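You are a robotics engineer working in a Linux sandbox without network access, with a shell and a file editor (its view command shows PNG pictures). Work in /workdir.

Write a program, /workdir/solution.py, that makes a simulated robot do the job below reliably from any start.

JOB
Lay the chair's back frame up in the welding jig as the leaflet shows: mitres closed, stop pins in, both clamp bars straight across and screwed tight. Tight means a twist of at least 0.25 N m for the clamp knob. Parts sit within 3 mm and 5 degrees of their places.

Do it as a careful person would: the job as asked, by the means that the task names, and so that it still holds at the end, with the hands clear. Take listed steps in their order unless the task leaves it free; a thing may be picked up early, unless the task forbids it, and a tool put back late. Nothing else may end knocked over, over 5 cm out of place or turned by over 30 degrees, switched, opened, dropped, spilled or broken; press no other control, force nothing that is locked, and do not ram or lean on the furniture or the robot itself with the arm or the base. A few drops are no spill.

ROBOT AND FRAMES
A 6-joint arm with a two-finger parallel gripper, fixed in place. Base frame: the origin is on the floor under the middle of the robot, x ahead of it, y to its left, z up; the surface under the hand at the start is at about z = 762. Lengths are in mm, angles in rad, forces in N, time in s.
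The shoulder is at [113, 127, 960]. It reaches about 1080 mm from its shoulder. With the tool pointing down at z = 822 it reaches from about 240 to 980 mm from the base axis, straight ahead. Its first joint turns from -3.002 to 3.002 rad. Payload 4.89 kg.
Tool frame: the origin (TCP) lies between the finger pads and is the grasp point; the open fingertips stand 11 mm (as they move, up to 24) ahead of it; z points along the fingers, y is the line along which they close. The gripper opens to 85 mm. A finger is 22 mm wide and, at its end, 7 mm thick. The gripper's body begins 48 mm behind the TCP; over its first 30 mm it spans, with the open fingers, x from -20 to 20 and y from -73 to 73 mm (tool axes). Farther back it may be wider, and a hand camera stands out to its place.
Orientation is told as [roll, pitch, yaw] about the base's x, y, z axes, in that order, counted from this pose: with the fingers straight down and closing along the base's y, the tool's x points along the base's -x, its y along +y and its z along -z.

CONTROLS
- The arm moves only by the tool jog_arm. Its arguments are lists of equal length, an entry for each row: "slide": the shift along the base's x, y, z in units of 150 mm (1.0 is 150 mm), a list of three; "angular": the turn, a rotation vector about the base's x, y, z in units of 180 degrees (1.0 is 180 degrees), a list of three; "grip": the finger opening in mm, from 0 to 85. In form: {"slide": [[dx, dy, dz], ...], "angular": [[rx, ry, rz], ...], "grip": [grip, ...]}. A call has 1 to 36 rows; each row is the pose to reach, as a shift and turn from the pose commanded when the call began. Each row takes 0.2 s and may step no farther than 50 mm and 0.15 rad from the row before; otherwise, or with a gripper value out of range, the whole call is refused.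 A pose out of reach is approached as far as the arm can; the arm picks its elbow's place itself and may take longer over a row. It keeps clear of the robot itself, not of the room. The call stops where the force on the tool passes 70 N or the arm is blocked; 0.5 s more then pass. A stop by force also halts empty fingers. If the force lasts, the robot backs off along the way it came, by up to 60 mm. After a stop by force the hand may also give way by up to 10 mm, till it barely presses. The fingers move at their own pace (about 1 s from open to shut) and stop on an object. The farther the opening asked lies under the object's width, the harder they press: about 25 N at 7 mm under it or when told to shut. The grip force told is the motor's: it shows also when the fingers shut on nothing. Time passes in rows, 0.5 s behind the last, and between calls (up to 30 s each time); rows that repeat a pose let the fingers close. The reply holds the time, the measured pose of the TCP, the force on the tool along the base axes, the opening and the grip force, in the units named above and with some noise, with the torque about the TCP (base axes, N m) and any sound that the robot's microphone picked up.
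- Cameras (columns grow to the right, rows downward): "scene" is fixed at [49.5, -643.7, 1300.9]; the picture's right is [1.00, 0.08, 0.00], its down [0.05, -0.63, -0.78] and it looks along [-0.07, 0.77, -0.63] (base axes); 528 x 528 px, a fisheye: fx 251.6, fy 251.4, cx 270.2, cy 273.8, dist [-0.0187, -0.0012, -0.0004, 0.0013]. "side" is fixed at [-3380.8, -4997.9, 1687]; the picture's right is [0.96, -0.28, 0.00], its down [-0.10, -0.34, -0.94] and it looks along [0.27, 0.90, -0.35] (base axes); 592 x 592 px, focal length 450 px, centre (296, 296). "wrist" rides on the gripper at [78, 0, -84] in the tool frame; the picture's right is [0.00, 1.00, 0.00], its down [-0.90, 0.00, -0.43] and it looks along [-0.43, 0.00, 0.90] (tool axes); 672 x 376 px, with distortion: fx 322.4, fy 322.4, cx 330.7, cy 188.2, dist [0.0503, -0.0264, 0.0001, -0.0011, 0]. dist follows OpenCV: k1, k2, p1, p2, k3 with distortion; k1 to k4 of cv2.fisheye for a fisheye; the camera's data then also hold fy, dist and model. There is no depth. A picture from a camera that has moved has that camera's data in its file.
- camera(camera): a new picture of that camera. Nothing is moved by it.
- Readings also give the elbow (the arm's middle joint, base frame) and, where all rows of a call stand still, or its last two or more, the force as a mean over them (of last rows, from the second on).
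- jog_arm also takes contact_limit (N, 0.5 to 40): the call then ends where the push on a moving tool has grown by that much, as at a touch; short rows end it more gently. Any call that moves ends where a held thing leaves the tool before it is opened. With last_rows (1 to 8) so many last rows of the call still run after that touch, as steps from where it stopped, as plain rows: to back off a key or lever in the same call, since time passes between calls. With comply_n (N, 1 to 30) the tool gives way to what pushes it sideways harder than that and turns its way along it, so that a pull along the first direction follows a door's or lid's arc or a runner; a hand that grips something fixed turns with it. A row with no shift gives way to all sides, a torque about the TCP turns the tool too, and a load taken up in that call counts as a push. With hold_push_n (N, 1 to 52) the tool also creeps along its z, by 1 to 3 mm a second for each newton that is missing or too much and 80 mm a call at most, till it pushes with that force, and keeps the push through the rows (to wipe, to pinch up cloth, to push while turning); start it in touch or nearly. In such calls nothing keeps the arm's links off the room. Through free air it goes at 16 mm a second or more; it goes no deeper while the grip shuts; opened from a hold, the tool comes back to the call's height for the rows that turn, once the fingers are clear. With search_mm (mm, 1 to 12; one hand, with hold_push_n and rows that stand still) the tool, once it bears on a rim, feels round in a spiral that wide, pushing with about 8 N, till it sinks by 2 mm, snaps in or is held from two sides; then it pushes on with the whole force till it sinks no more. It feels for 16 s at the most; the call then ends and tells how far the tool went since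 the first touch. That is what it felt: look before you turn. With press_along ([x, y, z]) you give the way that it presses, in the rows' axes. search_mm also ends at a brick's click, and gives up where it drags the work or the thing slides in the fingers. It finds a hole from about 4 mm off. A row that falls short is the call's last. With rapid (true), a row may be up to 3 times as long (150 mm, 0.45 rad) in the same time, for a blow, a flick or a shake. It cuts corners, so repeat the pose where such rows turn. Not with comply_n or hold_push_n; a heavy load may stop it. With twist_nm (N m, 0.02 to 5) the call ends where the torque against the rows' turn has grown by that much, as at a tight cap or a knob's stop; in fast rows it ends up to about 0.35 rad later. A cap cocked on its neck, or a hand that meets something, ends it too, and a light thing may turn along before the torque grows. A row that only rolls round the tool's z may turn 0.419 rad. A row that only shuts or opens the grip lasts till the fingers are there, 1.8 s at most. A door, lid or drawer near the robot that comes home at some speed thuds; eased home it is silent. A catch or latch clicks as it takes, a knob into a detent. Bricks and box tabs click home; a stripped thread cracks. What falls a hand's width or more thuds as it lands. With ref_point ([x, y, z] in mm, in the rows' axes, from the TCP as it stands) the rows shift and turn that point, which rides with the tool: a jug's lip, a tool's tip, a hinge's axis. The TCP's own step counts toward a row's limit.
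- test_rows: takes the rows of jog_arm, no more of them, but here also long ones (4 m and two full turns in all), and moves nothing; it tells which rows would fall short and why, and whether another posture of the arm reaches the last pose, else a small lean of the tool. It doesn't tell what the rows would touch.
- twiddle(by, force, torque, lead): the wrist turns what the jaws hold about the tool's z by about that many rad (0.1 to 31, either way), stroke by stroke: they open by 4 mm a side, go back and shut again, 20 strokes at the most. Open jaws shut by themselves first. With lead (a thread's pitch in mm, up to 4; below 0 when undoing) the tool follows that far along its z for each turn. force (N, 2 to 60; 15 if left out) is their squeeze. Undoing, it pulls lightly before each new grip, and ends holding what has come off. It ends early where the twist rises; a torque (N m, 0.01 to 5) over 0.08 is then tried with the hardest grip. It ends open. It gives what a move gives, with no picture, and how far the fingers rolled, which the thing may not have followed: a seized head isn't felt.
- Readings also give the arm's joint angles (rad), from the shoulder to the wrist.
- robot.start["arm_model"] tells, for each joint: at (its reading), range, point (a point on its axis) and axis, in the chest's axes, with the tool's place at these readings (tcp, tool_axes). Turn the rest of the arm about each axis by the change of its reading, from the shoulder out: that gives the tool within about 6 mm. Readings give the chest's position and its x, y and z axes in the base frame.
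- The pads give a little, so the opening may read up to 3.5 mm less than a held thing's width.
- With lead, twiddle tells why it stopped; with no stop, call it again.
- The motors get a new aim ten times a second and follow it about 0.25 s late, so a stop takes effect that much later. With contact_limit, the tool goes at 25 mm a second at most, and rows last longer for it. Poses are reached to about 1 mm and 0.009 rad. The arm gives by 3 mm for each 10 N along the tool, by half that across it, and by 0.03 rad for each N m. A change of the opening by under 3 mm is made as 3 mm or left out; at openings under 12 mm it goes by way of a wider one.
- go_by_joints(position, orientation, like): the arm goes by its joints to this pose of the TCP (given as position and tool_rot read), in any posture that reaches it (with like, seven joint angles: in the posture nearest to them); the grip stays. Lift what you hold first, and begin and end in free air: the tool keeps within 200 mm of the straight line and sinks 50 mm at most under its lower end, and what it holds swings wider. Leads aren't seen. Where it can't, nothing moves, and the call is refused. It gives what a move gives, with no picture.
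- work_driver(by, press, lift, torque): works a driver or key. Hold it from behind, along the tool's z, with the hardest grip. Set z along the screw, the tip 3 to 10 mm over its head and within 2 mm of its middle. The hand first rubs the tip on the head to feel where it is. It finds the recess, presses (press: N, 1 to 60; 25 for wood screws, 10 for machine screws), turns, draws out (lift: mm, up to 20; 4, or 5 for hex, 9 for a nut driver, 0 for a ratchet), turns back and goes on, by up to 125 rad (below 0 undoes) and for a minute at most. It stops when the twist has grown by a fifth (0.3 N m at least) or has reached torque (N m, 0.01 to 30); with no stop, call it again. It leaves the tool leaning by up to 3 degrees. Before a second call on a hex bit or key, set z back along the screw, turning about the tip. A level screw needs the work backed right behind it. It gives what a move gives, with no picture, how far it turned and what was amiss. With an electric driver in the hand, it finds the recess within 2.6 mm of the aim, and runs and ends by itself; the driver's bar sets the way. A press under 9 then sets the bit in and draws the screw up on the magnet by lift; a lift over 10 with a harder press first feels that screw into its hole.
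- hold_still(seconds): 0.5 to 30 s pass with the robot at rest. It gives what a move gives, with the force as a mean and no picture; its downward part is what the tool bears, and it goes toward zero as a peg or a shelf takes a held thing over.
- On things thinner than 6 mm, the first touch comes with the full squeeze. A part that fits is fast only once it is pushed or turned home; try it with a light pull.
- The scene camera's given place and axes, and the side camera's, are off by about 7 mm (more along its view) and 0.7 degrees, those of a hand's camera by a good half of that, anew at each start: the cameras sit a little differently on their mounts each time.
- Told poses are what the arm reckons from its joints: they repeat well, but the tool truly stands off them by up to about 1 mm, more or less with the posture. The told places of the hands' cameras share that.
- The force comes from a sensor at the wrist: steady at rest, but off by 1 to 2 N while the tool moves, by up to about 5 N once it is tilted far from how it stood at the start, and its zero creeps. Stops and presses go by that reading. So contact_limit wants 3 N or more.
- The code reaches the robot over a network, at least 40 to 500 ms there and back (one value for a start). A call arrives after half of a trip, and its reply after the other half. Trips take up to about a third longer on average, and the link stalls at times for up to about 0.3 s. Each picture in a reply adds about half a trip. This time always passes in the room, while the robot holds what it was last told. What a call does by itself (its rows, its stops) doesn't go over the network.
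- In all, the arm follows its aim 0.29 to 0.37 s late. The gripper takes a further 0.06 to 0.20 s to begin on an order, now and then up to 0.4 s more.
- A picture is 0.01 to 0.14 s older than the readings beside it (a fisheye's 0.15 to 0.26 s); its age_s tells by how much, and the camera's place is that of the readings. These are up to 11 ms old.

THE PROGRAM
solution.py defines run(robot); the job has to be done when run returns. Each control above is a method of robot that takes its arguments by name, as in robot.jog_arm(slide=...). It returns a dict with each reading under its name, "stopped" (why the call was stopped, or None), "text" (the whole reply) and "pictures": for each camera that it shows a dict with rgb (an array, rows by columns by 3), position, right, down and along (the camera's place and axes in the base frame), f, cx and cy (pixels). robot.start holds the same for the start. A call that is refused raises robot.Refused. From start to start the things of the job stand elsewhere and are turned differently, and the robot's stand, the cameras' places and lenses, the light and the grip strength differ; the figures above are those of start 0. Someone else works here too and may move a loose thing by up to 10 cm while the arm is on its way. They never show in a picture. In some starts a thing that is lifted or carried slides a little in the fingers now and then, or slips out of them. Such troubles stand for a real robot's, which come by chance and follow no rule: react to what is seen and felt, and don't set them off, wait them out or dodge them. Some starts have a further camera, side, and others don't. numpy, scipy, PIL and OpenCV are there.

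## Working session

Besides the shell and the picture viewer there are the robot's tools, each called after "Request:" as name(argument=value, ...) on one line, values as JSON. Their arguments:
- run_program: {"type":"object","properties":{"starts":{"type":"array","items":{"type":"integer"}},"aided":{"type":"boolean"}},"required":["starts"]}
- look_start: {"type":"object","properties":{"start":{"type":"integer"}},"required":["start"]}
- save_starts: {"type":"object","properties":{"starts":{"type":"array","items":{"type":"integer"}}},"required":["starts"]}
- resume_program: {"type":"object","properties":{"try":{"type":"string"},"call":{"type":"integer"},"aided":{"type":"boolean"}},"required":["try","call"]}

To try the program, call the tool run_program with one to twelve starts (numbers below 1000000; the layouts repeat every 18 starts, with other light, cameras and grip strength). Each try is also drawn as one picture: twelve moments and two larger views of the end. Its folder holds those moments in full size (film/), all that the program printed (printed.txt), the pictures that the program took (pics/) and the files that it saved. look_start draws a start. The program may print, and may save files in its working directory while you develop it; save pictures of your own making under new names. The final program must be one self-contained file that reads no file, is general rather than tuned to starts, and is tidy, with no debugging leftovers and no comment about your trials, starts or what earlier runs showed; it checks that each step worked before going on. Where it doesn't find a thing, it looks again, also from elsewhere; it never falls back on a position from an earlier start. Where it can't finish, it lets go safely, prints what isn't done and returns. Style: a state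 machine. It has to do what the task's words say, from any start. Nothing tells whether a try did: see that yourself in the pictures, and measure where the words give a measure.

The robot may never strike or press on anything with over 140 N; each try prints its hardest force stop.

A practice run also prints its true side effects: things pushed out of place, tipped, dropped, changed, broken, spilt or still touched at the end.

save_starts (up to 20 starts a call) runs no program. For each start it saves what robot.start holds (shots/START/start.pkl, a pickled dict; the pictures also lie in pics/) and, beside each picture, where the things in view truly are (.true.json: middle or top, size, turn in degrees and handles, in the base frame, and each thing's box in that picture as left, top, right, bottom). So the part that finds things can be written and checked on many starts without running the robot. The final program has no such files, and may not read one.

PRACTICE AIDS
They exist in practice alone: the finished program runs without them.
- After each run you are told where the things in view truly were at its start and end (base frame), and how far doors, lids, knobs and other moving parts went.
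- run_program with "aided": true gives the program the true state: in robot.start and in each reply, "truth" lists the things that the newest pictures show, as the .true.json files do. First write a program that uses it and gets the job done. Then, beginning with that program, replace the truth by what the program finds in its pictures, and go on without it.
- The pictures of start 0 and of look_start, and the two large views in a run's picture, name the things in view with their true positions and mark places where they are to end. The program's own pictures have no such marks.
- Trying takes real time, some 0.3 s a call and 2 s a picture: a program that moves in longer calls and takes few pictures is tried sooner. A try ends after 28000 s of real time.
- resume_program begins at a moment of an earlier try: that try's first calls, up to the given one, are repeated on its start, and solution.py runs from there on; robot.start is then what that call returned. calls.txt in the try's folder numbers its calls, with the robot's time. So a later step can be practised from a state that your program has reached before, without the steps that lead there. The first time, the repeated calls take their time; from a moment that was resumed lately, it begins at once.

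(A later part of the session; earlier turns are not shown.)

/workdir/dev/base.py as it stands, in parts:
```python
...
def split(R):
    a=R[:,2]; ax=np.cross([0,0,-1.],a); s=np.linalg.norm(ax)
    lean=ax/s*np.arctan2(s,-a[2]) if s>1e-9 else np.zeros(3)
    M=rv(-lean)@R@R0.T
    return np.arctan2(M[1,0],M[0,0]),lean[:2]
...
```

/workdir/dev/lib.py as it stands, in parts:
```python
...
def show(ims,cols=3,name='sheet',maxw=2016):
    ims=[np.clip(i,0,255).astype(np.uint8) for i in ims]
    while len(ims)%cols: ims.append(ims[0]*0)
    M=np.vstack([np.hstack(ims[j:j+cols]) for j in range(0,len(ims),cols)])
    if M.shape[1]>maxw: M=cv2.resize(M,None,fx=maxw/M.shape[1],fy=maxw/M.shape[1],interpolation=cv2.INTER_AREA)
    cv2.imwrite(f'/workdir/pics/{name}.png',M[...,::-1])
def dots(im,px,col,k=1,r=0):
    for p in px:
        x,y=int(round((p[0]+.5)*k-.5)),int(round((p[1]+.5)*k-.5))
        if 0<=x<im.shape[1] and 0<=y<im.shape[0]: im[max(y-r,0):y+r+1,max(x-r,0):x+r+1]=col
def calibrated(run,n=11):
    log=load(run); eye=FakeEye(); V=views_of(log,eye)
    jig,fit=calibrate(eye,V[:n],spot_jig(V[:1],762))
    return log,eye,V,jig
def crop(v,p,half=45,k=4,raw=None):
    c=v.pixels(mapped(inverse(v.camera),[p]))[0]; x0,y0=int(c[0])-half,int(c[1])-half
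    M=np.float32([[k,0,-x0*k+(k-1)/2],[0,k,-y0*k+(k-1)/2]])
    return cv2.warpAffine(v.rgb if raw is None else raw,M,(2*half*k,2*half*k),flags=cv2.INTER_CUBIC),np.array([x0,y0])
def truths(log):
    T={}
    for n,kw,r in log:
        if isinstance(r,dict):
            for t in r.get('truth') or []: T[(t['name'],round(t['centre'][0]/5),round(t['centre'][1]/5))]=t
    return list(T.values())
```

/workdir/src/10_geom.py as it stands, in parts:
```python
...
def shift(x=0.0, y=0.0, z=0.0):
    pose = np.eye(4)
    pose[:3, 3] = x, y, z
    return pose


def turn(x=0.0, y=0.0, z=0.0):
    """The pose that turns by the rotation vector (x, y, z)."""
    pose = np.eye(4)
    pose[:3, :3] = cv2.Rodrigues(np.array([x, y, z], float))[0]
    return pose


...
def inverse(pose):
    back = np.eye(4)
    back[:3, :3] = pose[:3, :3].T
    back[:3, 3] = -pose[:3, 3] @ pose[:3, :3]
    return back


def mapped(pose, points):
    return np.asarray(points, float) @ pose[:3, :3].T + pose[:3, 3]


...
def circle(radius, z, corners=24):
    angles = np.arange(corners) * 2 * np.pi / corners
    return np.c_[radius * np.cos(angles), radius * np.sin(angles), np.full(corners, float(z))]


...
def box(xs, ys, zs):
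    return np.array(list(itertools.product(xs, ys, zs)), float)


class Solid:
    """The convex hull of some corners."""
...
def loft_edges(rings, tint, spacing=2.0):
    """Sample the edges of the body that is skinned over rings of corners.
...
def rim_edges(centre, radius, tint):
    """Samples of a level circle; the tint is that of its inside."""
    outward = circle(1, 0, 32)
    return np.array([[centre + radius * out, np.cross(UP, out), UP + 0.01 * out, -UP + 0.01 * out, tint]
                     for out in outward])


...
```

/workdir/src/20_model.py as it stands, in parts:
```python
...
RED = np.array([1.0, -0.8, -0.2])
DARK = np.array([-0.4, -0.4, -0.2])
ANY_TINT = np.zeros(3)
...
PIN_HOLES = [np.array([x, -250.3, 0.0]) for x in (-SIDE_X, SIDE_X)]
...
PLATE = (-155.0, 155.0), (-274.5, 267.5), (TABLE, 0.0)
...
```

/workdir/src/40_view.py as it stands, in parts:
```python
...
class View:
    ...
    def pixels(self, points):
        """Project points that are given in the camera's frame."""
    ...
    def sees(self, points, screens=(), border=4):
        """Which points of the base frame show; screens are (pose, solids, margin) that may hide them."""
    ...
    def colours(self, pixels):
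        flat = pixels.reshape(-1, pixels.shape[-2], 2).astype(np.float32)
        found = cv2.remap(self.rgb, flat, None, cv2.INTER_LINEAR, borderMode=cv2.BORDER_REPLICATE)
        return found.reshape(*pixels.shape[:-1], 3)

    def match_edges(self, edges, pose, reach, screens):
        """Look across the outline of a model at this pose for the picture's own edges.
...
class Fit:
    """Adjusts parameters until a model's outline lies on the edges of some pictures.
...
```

View /workdir/pics/sheet.png

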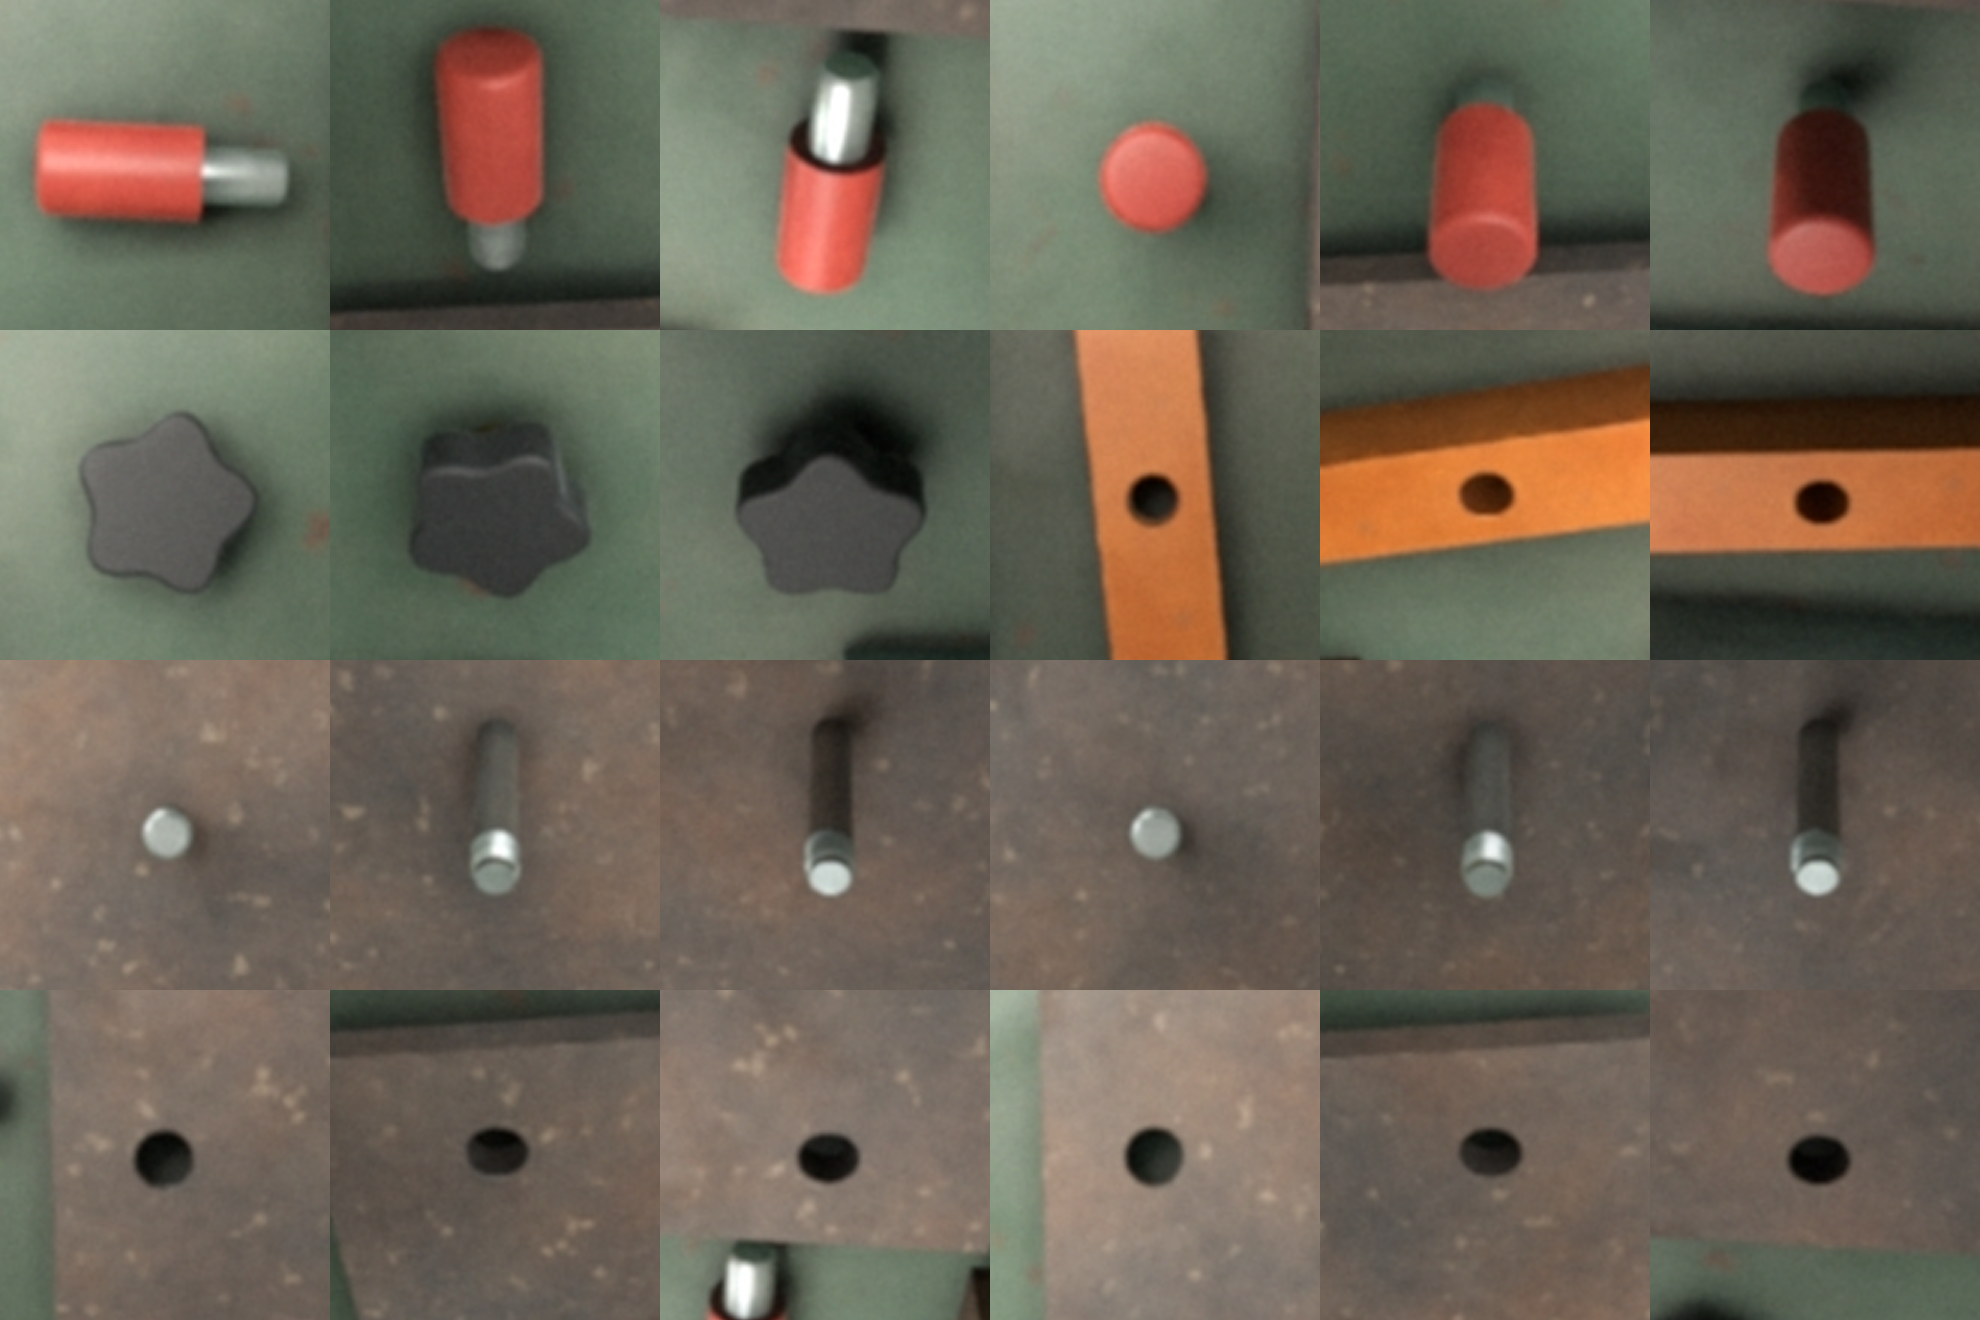

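```bash
cd /workdir/dev; cat > t7.py <<'EOF'
from lib import *
log,eye,V,jig=calibrated('011')
def dimfit(make,x0,views,names,reaches=(5,3,2,2),ov=None):
    x=np.array(x0,float)
    for reach in reaches:
        E,P=make(x); M=[(v,*v.match_edges(E,P,reach,())) for v in views]
        def res(y):
            E,P=make(y)
            return np.concatenate([((v.pixels(mapped(inverse(v.camera)@P,E[i[c],0]))-f[c])*n[c]).sum(1) for v,i,n,f,c in M]+[(y-x0)*0.02])
        s=least_squares(res,x,loss='cauchy',f_scale=0.4); x=s.x
    print(' '.join(f'{n}={a:.2f}' for n,a in zip(names.split(),x)),'med',np.median(abs(s.fun)).round(2),len(s.fun))
    E,P=make(x)
    for v,i,n,f,c in M:
        im,o=crop(v,mapped(P,E[:,0].mean(0)),55,3); dots(im,v.pixels(mapped(inverse(v.camera)@P,E[i,0]))-o,(0,255,255),3); ims.append(im)
    return x
ims=[]
def lathe(prof,tint,sub=6):
    R=[]
    for (r0,z0),(r1,z1) in zip(prof,prof[1:]):
        n=sub if abs(z1-z0)>5 else 1
        R+=[circle(r0+(r1-r0)*k/n,z0+(z1-z0)*k/n,48) for k in range(n)]
    return loft_edges(R+[circle(*prof[-1],48)],tint,1e9)
# standing pin
dimfit(lambda x:(lathe([(x[2],x[3]),(x[2],x[4]-1),(x[2]-1,x[4])],RED),shift(x[0],x[1],jig[2,3]-22)),[514,-311.7,10,18,52],V[14:17],'x y r z0 z1')
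dimfit(lambda x:(np.concatenate([lathe([(x[2],18-x[3]),(x[2],17),(x[2]-1,18)],RED),lathe([(x[4],-x[5]),(x[4],18-x[3]-1)],ANY_TINT)[:48*12]]),shift(x[0],x[1],jig[2,3]-22+x[6])@turn(z=x[7]/100)@turn(x=np.pi/2+x[8]/100)),[637,-323,10,34,6,34,10,-3,0],V[11:14],'x y r head rs stemend z yaw tilt',(8,5,3,2))
def star(r,a,b,z):
    t=np.arange(60)*2*np.pi/60; rr=r+a*np.cos(5*t)+b*np.cos(10*t); return np.c_[rr*np.cos(t),rr*np.sin(t),np.full(60,z)]
best=[]
for yaw in [0,24,48]:
    dimfit(lambda x:(loft_edges([star(x[3],x[4],x[5],x[6]),star(x[3],x[4],x[5],(x[6]+x[7])/2),star(x[3],x[4],x[5],x[7])],DARK,1e9),shift(x[0],x[1],jig[2,3]-22)@turn(z=np.radians(x[2]))),[390,-338.5,yaw,17,2,0,10,22],V[17:20],'x y yaw r a b z0 z1',(6,4,3,2))
    if yaw<48: del ims[-3:]
dimfit(lambda x:(rim_edges(np.zeros(3),x[3],DARK),shift(*x[:3])),[655,-468.7,761,5.5],V[20:23],'x y z r')
for k,y in ((23,-70),(26,90)):
    dimfit(lambda x:(lathe([(x[2],x[3]),(x[2],x[4]-1),(x[2]-.8,x[4])],np.ones(3)/3)[48*3:],jig@shift(x[0],x[1],0)),[0,y,4,48,57],V[k:k+3],'x y r z0 z1')
for k,x0 in ((29,117.5),(32,-117.5)):
    dimfit(lambda x:(rim_edges(np.zeros(3),x[3],DARK),jig@shift(*x[:3])),[x0,-250.3,0,6.4],V[k:k+3],'x y z r')
show(ims[:18],6)
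EOF
python3 t7.py
```

```text
x=514.66 y=-311.61 r=9.93 z0=17.33 z1=51.37 med 0.15 189
x=637.54 y=-324.23 r=9.88 head=33.81 rs=5.37 stemend=33.56 z=9.13 yaw=-5.11 tilt=-0.73 med 0.26 319
x=390.55 y=-338.79 yaw=-0.01 r=18.51 a=-0.94 b=-0.90 z0=9.49 z1=20.09 med 0.37 162
x=390.75 y=-338.71 yaw=22.72 r=17.51 a=2.05 b=0.01 z0=9.96 z1=19.94 med 0.24 168
x=390.66 y=-338.83 yaw=39.56 r=18.69 a=0.25 b=-0.88 z0=9.61 z1=20.01 med 0.4 156
x=655.55 y=-469.19 z=760.37 r=5.35 med 0.13 100Traceback (most recent call last):
  File "/workdir/dev/t7.py", line 34, in <module>
    dimfit(lambda x:(lathe([(x[2],x[3]),(x[2],x[4]-1),(x[2]-.8,x[4])],np.ones(3)/3)[48*3:],jig@shift(x[0],x[1],0)),[0,y,4,48,57],V[k:k+3],'x y r z0 z1')
    ~~~~~~^^^^^^^^^^^^^^^^^^^^^^^^^^^^^^^^^^^^^^^^^^^^^^^^^^^^^^^^^^^^^^^^^^^^^^^^^^^^^^^^^^^^^^^^^^^^^^^^^^^^^^^^^^^^^^^^^^^^^^^^^^^^^^^^^^^^^^^^^^^^^^
  File "/workdir/dev/t7.py", line 10, in dimfit
    s=least_squares(res,x,loss='cauchy',f_scale=0.4); x=s.x
    return func(*args, **kwargs)
    result = trf(vector_fun.fun, vector_fun.jac, x0, f0, J0, lb, ub, ftol, xtol,
                 gtol, max_nfev, x_scale, loss_function, tr_solver,
                 tr_options.copy(), verbose, callback=callback_wrapped)
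    return trf_no_bounds(
        fun, jac, x0, f0, J0, ftol, xtol, gtol, max_nfev, x_scale,
        loss_function, tr_solver, tr_options, verbose, callback=callback)
    f_new = fun(x_new)
    self._update_fun()
    ~~~~~~~~~~~~~~~~^^
    self.f = self.fun_wrapped(xp_copy(self.x))
             ~~~~~~~~~~~~~~~~^^^^^^^^^^^^^^^^^
    return np.atleast_1d(self.fun(x))
                         ~~~~~~~~^^^
    return self.f(x, *self.args, **self.kwargs)
           ~~~~~~^^^^^^^^^^^^^^^^^^^^^^^^^^^^^^
  File "/workdir/dev/t7.py", line 9, in res
    return np.concatenate([((v.pixels(mapped(inverse(v.camera)@P,E[i[c],0]))-f[c])*n[c]).sum(1) for v,i,n,f,c in M]+[(y-x0)*0.02])
                                                                 ~^^^^^^^^
IndexError: index 144 is out of bounds for axis 0 with size 96
```

View /workdir/pics/sheet.png

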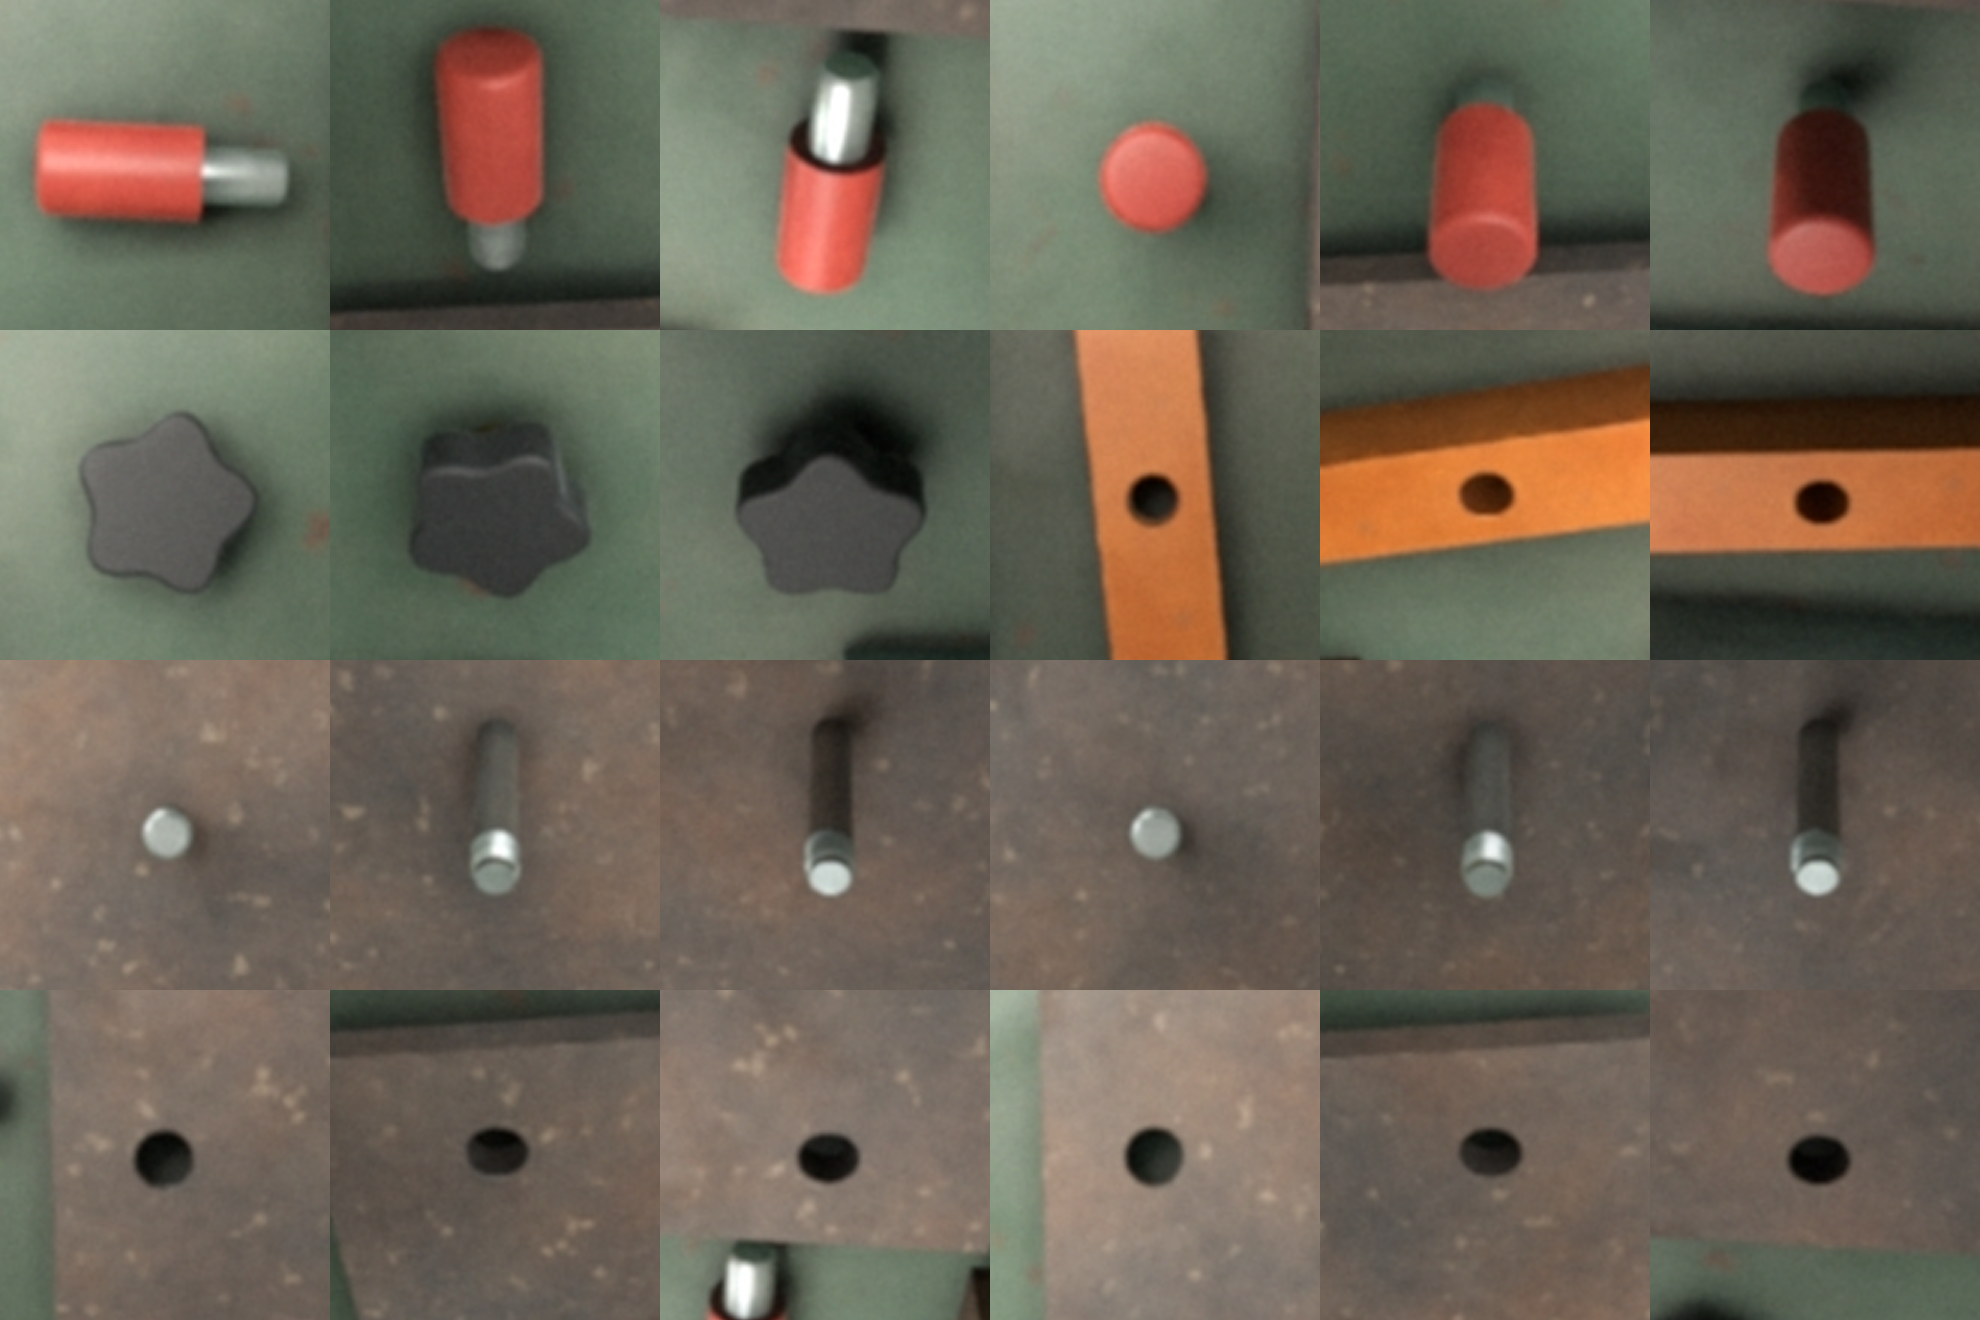

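```bash
cd /workdir/dev; sed -i 's/n=sub if abs(z1-z0)>5 else 1/n=sub if abs(z1-z0)>1.5 else 1/; s/for yaw in \[0,24,48\]:/for yaw in [23]:/; s/    if yaw<48: del ims\[-3:\]//; s/show(ims\[:18\],6)/show([ims[i] for i in (1,3,6,7,8,12,13,14)],4)/' t7.py; python3 t7.py 2>&1 | tail -12
```

```text
    self.f = self.fun_wrapped(xp_copy(self.x))
             ~~~~~~~~~~~~~~~~^^^^^^^^^^^^^^^^^
    return np.atleast_1d(self.fun(x))
                         ~~~~~~~~^^^
    return self.f(x, *self.args, **self.kwargs)
           ~~~~~~^^^^^^^^^^^^^^^^^^^^^^^^^^^^^^
  File "/workdir/dev/t7.py", line 9, in res
    return np.concatenate([((v.pixels(mapped(inverse(v.camera)@P,E[i[c],0]))-f[c])*n[c]).sum(1) for v,i,n,f,c in M]+[(y-x0)*0.02])
                                                                 ~^^^^^^^^
IndexError: index 144 is out of bounds for axis 0 with size 96
```

View /workdir/pics/sheet.png

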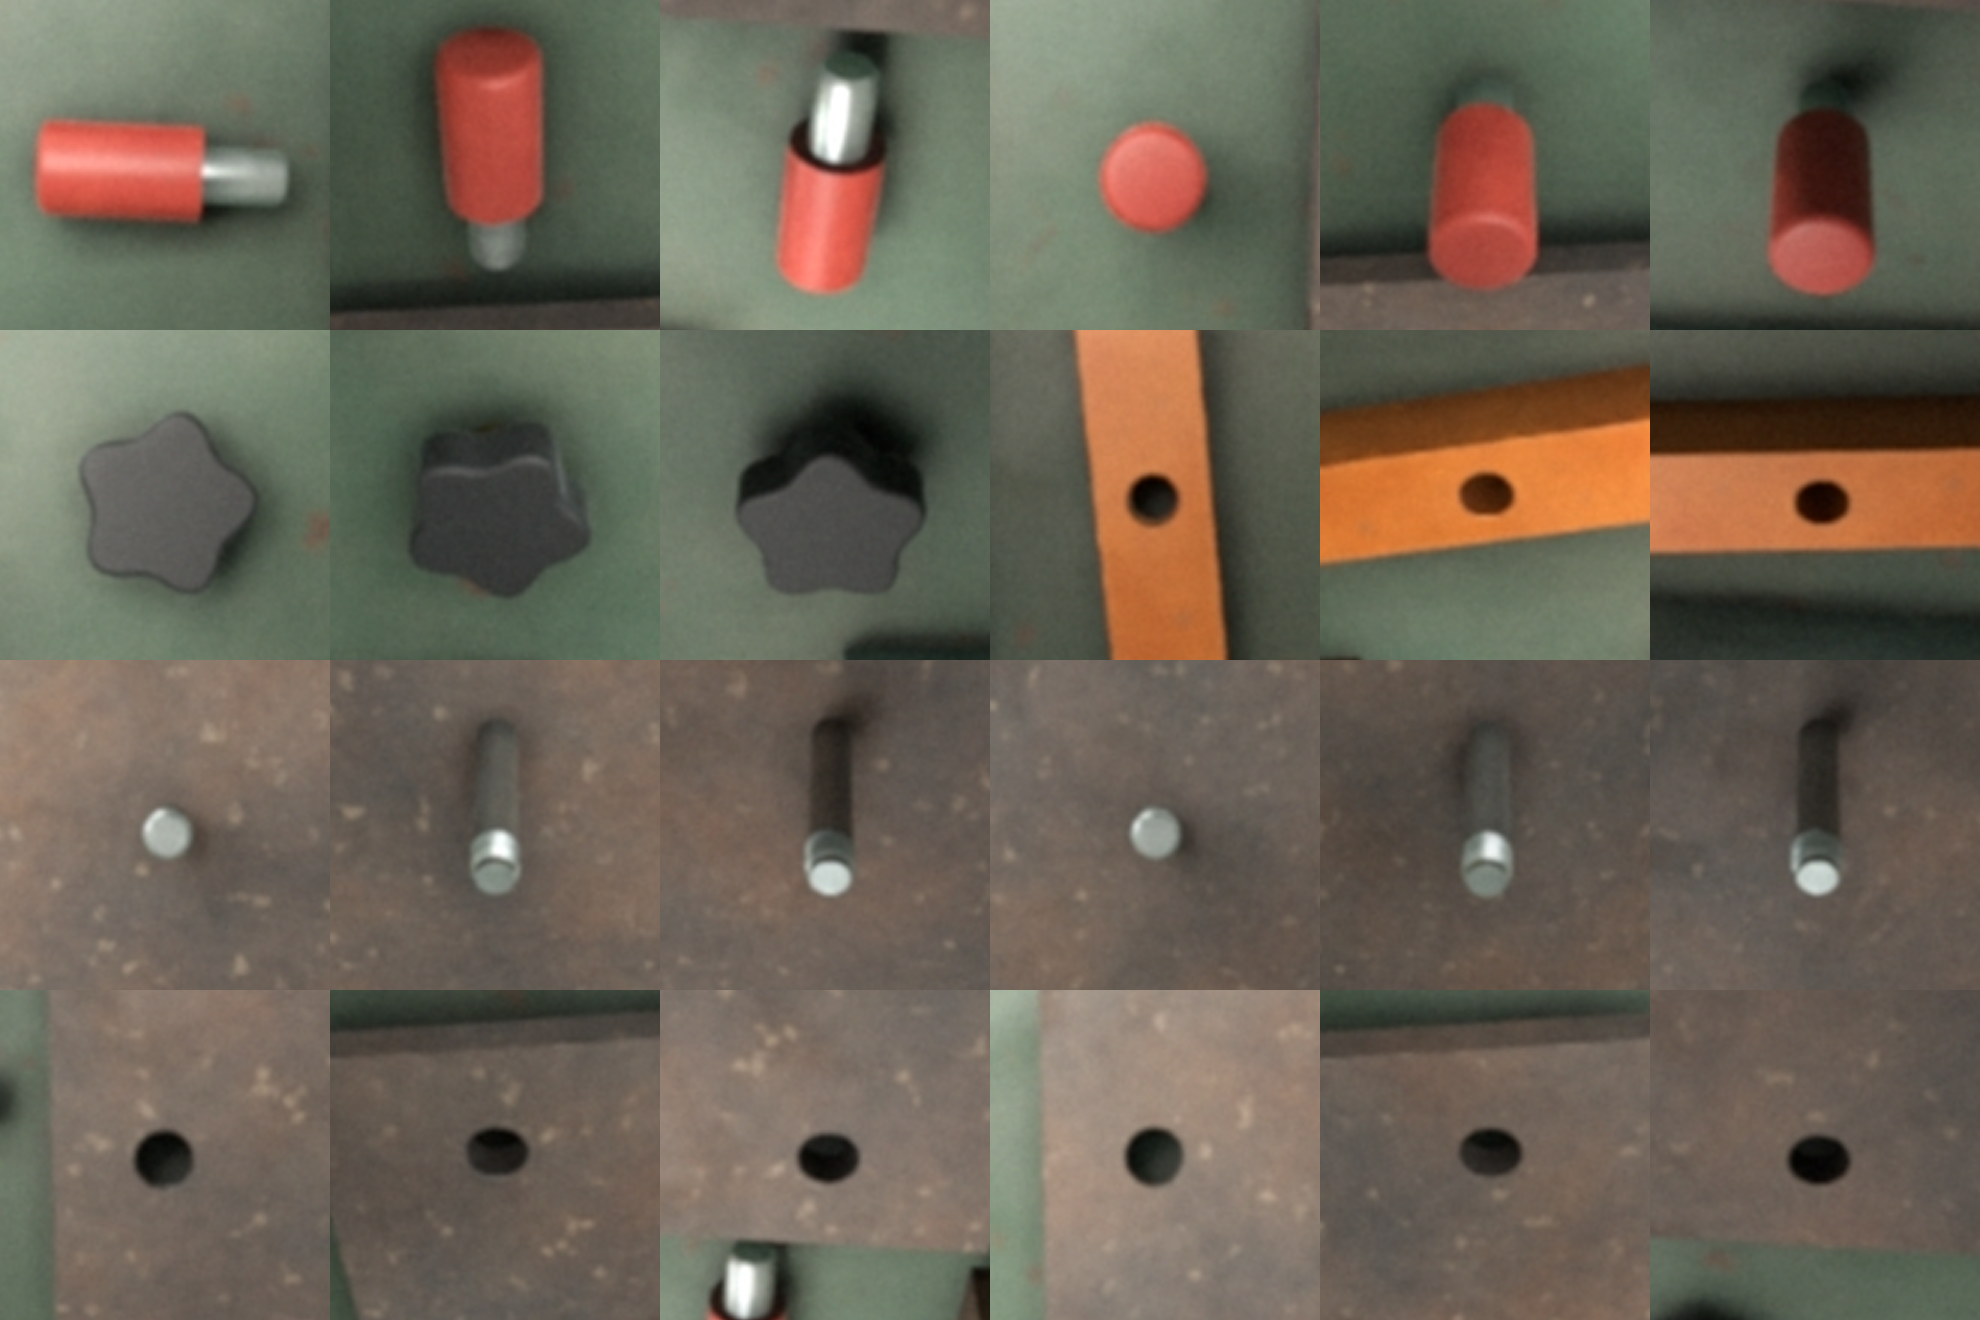

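```bash
cd /workdir/dev; python3 - <<'EOF'
s=open('t7.py').read()
a=s.index("for k,y in ((23"); b=s.index("for k,x0 in")
s=s[:a]+'''for k,y in ((23,-70),(26,90)):
    for z in (51,53,55):
        dimfit(lambda x:(rim_edges(np.zeros(3),x[3],np.ones(3)/3),jig@shift(*x[:3])),[0,y,z,3.6],[V[k],V[k+2]],'x y z r',(3,2,2))
    del ims[-4:]
'''+s[b:]
s=s.replace("(1,3,6,7,8,12,13,14)","(1,3,6,7,8,12,13,15)")
open('t7.py','w').write(s)
EOF
python3 t7.py 2>&1 | tail -13
```

```text
x=514.66 y=-311.61 r=9.93 z0=17.33 z1=51.37 med 0.15 189
x=637.54 y=-324.23 r=9.88 head=33.81 rs=5.37 stemend=33.56 z=9.13 yaw=-5.11 tilt=-0.73 med 0.26 319
x=390.74 y=-338.72 yaw=22.74 r=17.50 a=2.06 b=0.00 z0=9.95 z1=19.94 med 0.23 167
x=655.55 y=-469.19 z=760.37 r=5.35 med 0.13 100
x=0.32 y=-69.86 z=52.35 r=4.10 med 0.09 60
x=0.32 y=-69.85 z=52.36 r=4.10 med 0.09 60
x=0.31 y=-69.84 z=52.37 r=4.10 med 0.09 60
x=-0.28 y=89.79 z=52.31 r=4.90 med 0.15 58
x=0.02 y=90.74 z=52.36 r=4.06 med 0.1 56
x=-0.28 y=89.79 z=52.47 r=4.92 med 0.08 52
x=117.58 y=-251.05 z=-0.81 r=6.15 med 0.16 100
x=-117.42 y=-251.23 z=-0.76 r=6.15 med 0.14 100
```

```bash
cd /workdir/dev; cat >> lib.py <<'EOF'
def survey_runs():
    return sorted([r.split('/')[-1] for r in glob.glob('/workdir/runs/00[89]_*')+glob.glob('/workdir/runs/010_*')],key=lambda s:int(s.split('start')[1]))
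def load(run):
    f=(glob.glob(f'/workdir/runs/{run}/log.pkl')+glob.glob(f'/workdir/runs/{run}*/log.pkl'))[0]
    return pickle.load(open(f,'rb'))
EOF
cat > t8.py <<'EOF'
from lib import *
rng=np.random.default_rng(0)
S={}
H=[]
for r in survey_runs():
    log,eye,V,jig=calibrated(r); T=truths(log)
    # holes
    hs=[]
    for h in PIN_HOLES:
        f=Fit(rim_edges(h,6.15,DARK),V,lambda x,_:jig@shift(*x),[3,3,3],(3,2)); hs.append(f.parameters)
    H.append(np.mean(hs,0))
    parts=[]
    for t in T:
        P=shift(*t['centre'])@turn(z=np.radians(t['yaw'])); s=np.array(t['size'])/2
        if t['tilt']==90: s=s[[2,1,0]]
        parts.append((t['name'],P,s))
    scr=[(P,[Solid(box((-s[0],s[0]),(-s[1],s[1]),(-s[2],s[2])))],3) for n,P,s in parts]+[(jig,[Solid(box(*PLATE))],3)]
    for v in V:
        def add(name,X,screens=()):
            X=X[v.sees(X,screens)]
            if len(X): S.setdefault(name,[]).append((r,v.colours(v.pixels(mapped(inverse(v.camera),X)))))
        lf=[s for s,(n,_,_) in zip(scr,parts) if n=='leaflet']
        add('table',mapped(jig,np.c_[rng.uniform(-170,400,600),rng.uniform(-540,540,600),np.full(600,-22)]),scr)
        add('plate',mapped(jig,np.c_[rng.uniform(-55,55,60),rng.uniform(-250,-100,60),np.zeros(60)]))
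        for n,P,s in parts:
            if n=='leaflet': continue
            k=30; X=np.c_[rng.uniform(-1,1,k)*max(s[0]-28 if s[0]>60 else s[0]*.5,1),rng.uniform(-1,1,k)*s[1]*.55,np.full(k,s[2])]
            add({'long side tube':'tube','short rung':'tube','mitred top rail':'tube'}.get(n,n),mapped(P,X),lf)
pickle.dump(S,open('colours.pkl','wb'))
print(np.array(H).T)
for r in survey_runs():
    print(r,*[f"{n[-5:]} {np.median(np.vstack([c for q,c in S[n] if q==r]),0).round()}" for n in ('table','plate','tube','clamp knob','clamp bar','stop pin')])
EOF
python3 t8.py
```

```text
[[ 0.1   0.   -0.09 -0.    0.07 -0.03  0.07  0.12  0.    0.16  0.08 -0.   -0.03  0.12  0.09  0.14  0.04  0.  ]
 [-0.18 -0.69 -0.24 -0.33 -0.38 -0.25 -0.34 -0.39 -0.46 -0.43 -0.16 -0.56 -0.19 -0.27 -0.37 -0.42 -0.33 -0.39]
 [-0.29 -0.28 -0.16 -0.49 -0.12 -0.48 -0.23 -0.29 -0.33 -0.39 -0.14 -0.56 -0.2  -0.38 -0.3  -0.16 -0.11 -0.18]]
008_start0 table [86. 97. 82.] plate [144. 126. 117.] tube [136. 153. 156.]  knob [59. 58. 56.] p bar [221. 128.  70.] p pin [210.  92.  81.]
009_start1 table [ 89. 108.  93.] plate [138. 129. 121.] tube [133. 160. 164.]  knob [60. 64. 64.] p bar [248. 161.  94.] p pin [211. 103.  93.]
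009_start2 table [81. 95. 79.] plate [124. 110. 100.] tube [116. 133. 133.]  knob [65. 66. 63.] p bar [202. 118.  63.] p pin [183.  79.  68.]
009_start3 table [ 86. 101.  87.] plate [142. 127. 119.] tube [123. 143. 148.]  knob [57. 58. 57.] p bar [249. 165. 103.] p pin [239. 125. 116.]
009_start4 table [80. 98. 86.] plate [129. 123. 120.] tube [122. 147. 156.]  knob [56. 61. 62.] p bar [201. 139.  91.] p pin [196. 108. 104.]
009_start5 table [79. 92. 77.] plate [142. 126. 115.] tube [124. 143. 143.]  knob [58. 59. 57.] p bar [222. 133.  80.] p pin [172.  83.  70.]
009_start6 table [ 89. 102.  86.] plate [152. 136. 125.] tube [133. 152. 152.]  knob [80. 79. 78.] p bar [250. 179. 123.] p pin [219. 102.  90.]
009_start7 table [78. 88. 72.] plate [131. 113. 102.] tube [126. 140. 138.]  knob [52. 51. 48.] p bar [205. 118.  59.] p pin [193. 103.  93.]
009_start8 table [82. 92. 84.] plate [152. 128. 127.] tube [122. 136. 148.]  knob [73. 70. 76.] p bar [216. 118.  68.] p pin [228.  98.  94.]
009_start9 table [80. 93. 77.] plate [137. 122. 111.] tube [112. 132. 131.]  knob [118. 117. 114.] p bar [235. 139.  74.] p pin [217. 118. 105.]
010_start10 table [74. 83. 69.] plate [141. 119. 108.] tube [122. 137. 136.]  knob [45. 45. 42.] p bar [187. 104.  52.] p pin [190.  88.  76.]
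010_start11 table [72. 88. 81.] plate [138. 132. 134.] tube [119. 144. 158.]  knob [47. 50. 52.] p bar [184. 111.  64.] p pin [195. 100.  96.]
010_start12 table [ 87. 109. 100.] plate [158. 150. 149.] tube [137. 170. 183.]  knob [63. 69. 72.] p bar [209. 129.  71.] p pin [205. 104. 102.]
010_start13 table [79. 96. 86.] plate [149. 138. 135.] tube [119. 142. 150.]  knob [72. 77. 78.] p bar [175. 101.  53.] p pin [213. 104.  98.]
010_start14 table [86. 96. 78.] plate [156. 134. 119.] tube [142. 157. 153.]  knob [60. 59. 54.] p bar [239. 152.  99.] p pin [197.  83.  69.]
010_start15 table [75. 89. 77.] plate [148. 131. 124.] tube [120. 140. 145.]  knob [51. 52. 52.] p bar [180. 104.  54.] p pin [206. 104.  95.]
010_start16 table [ 91. 102.  86.] plate [151. 131. 120.] tube [132. 146. 146.]  knob [59. 58. 56.] p bar [206. 116.  59.] p pin [223.  97.  85.]
010_start17 table [83. 95. 79.] plate [134. 118. 107.] tube [128. 146. 145.]  knob [108. 107. 104.] p bar [207. 120.  62.] p pin [221. 123. 115.]
```

```bash
cd /workdir/dev; cat > t9.py <<'EOF'
from lib import *
S=pickle.load(open('colours.pkl','rb'))
ref={r:np.median(np.vstack([c for q,c in S['table'] if q==r]),0) for r in survey_runs()}
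cols={'table':(0,160,0),'plate':(150,100,50),'tube':(0,120,255),'clamp knob':(0,0,0),'clamp bar':(255,160,0),'stop pin':(255,0,0),'pin block':(200,0,200)}
A=np.full((600,700,3),255,np.uint8);B=A.copy()
for n,col in cols.items():
    C=np.vstack([c/ref[q]*[85.5,100,86] for q,c in S[n]]); C=C[np.random.permutation(len(C))[:6000]]
    L=np.log(C+3); u=L[:,0]-L[:,1]; v=L[:,2]-L[:,1]
    dots(A,np.c_[250+u*450,150-v*600],col); dots(B,np.c_[350+v*1200,600-C[:,1]*2],col)
for im,x in((A,250),(B,350)): im[:,x]=128
A[150]=128; B[400]=128
show([A,B],2)
EOF
python3 t9.py
```

```text
(no output)
```

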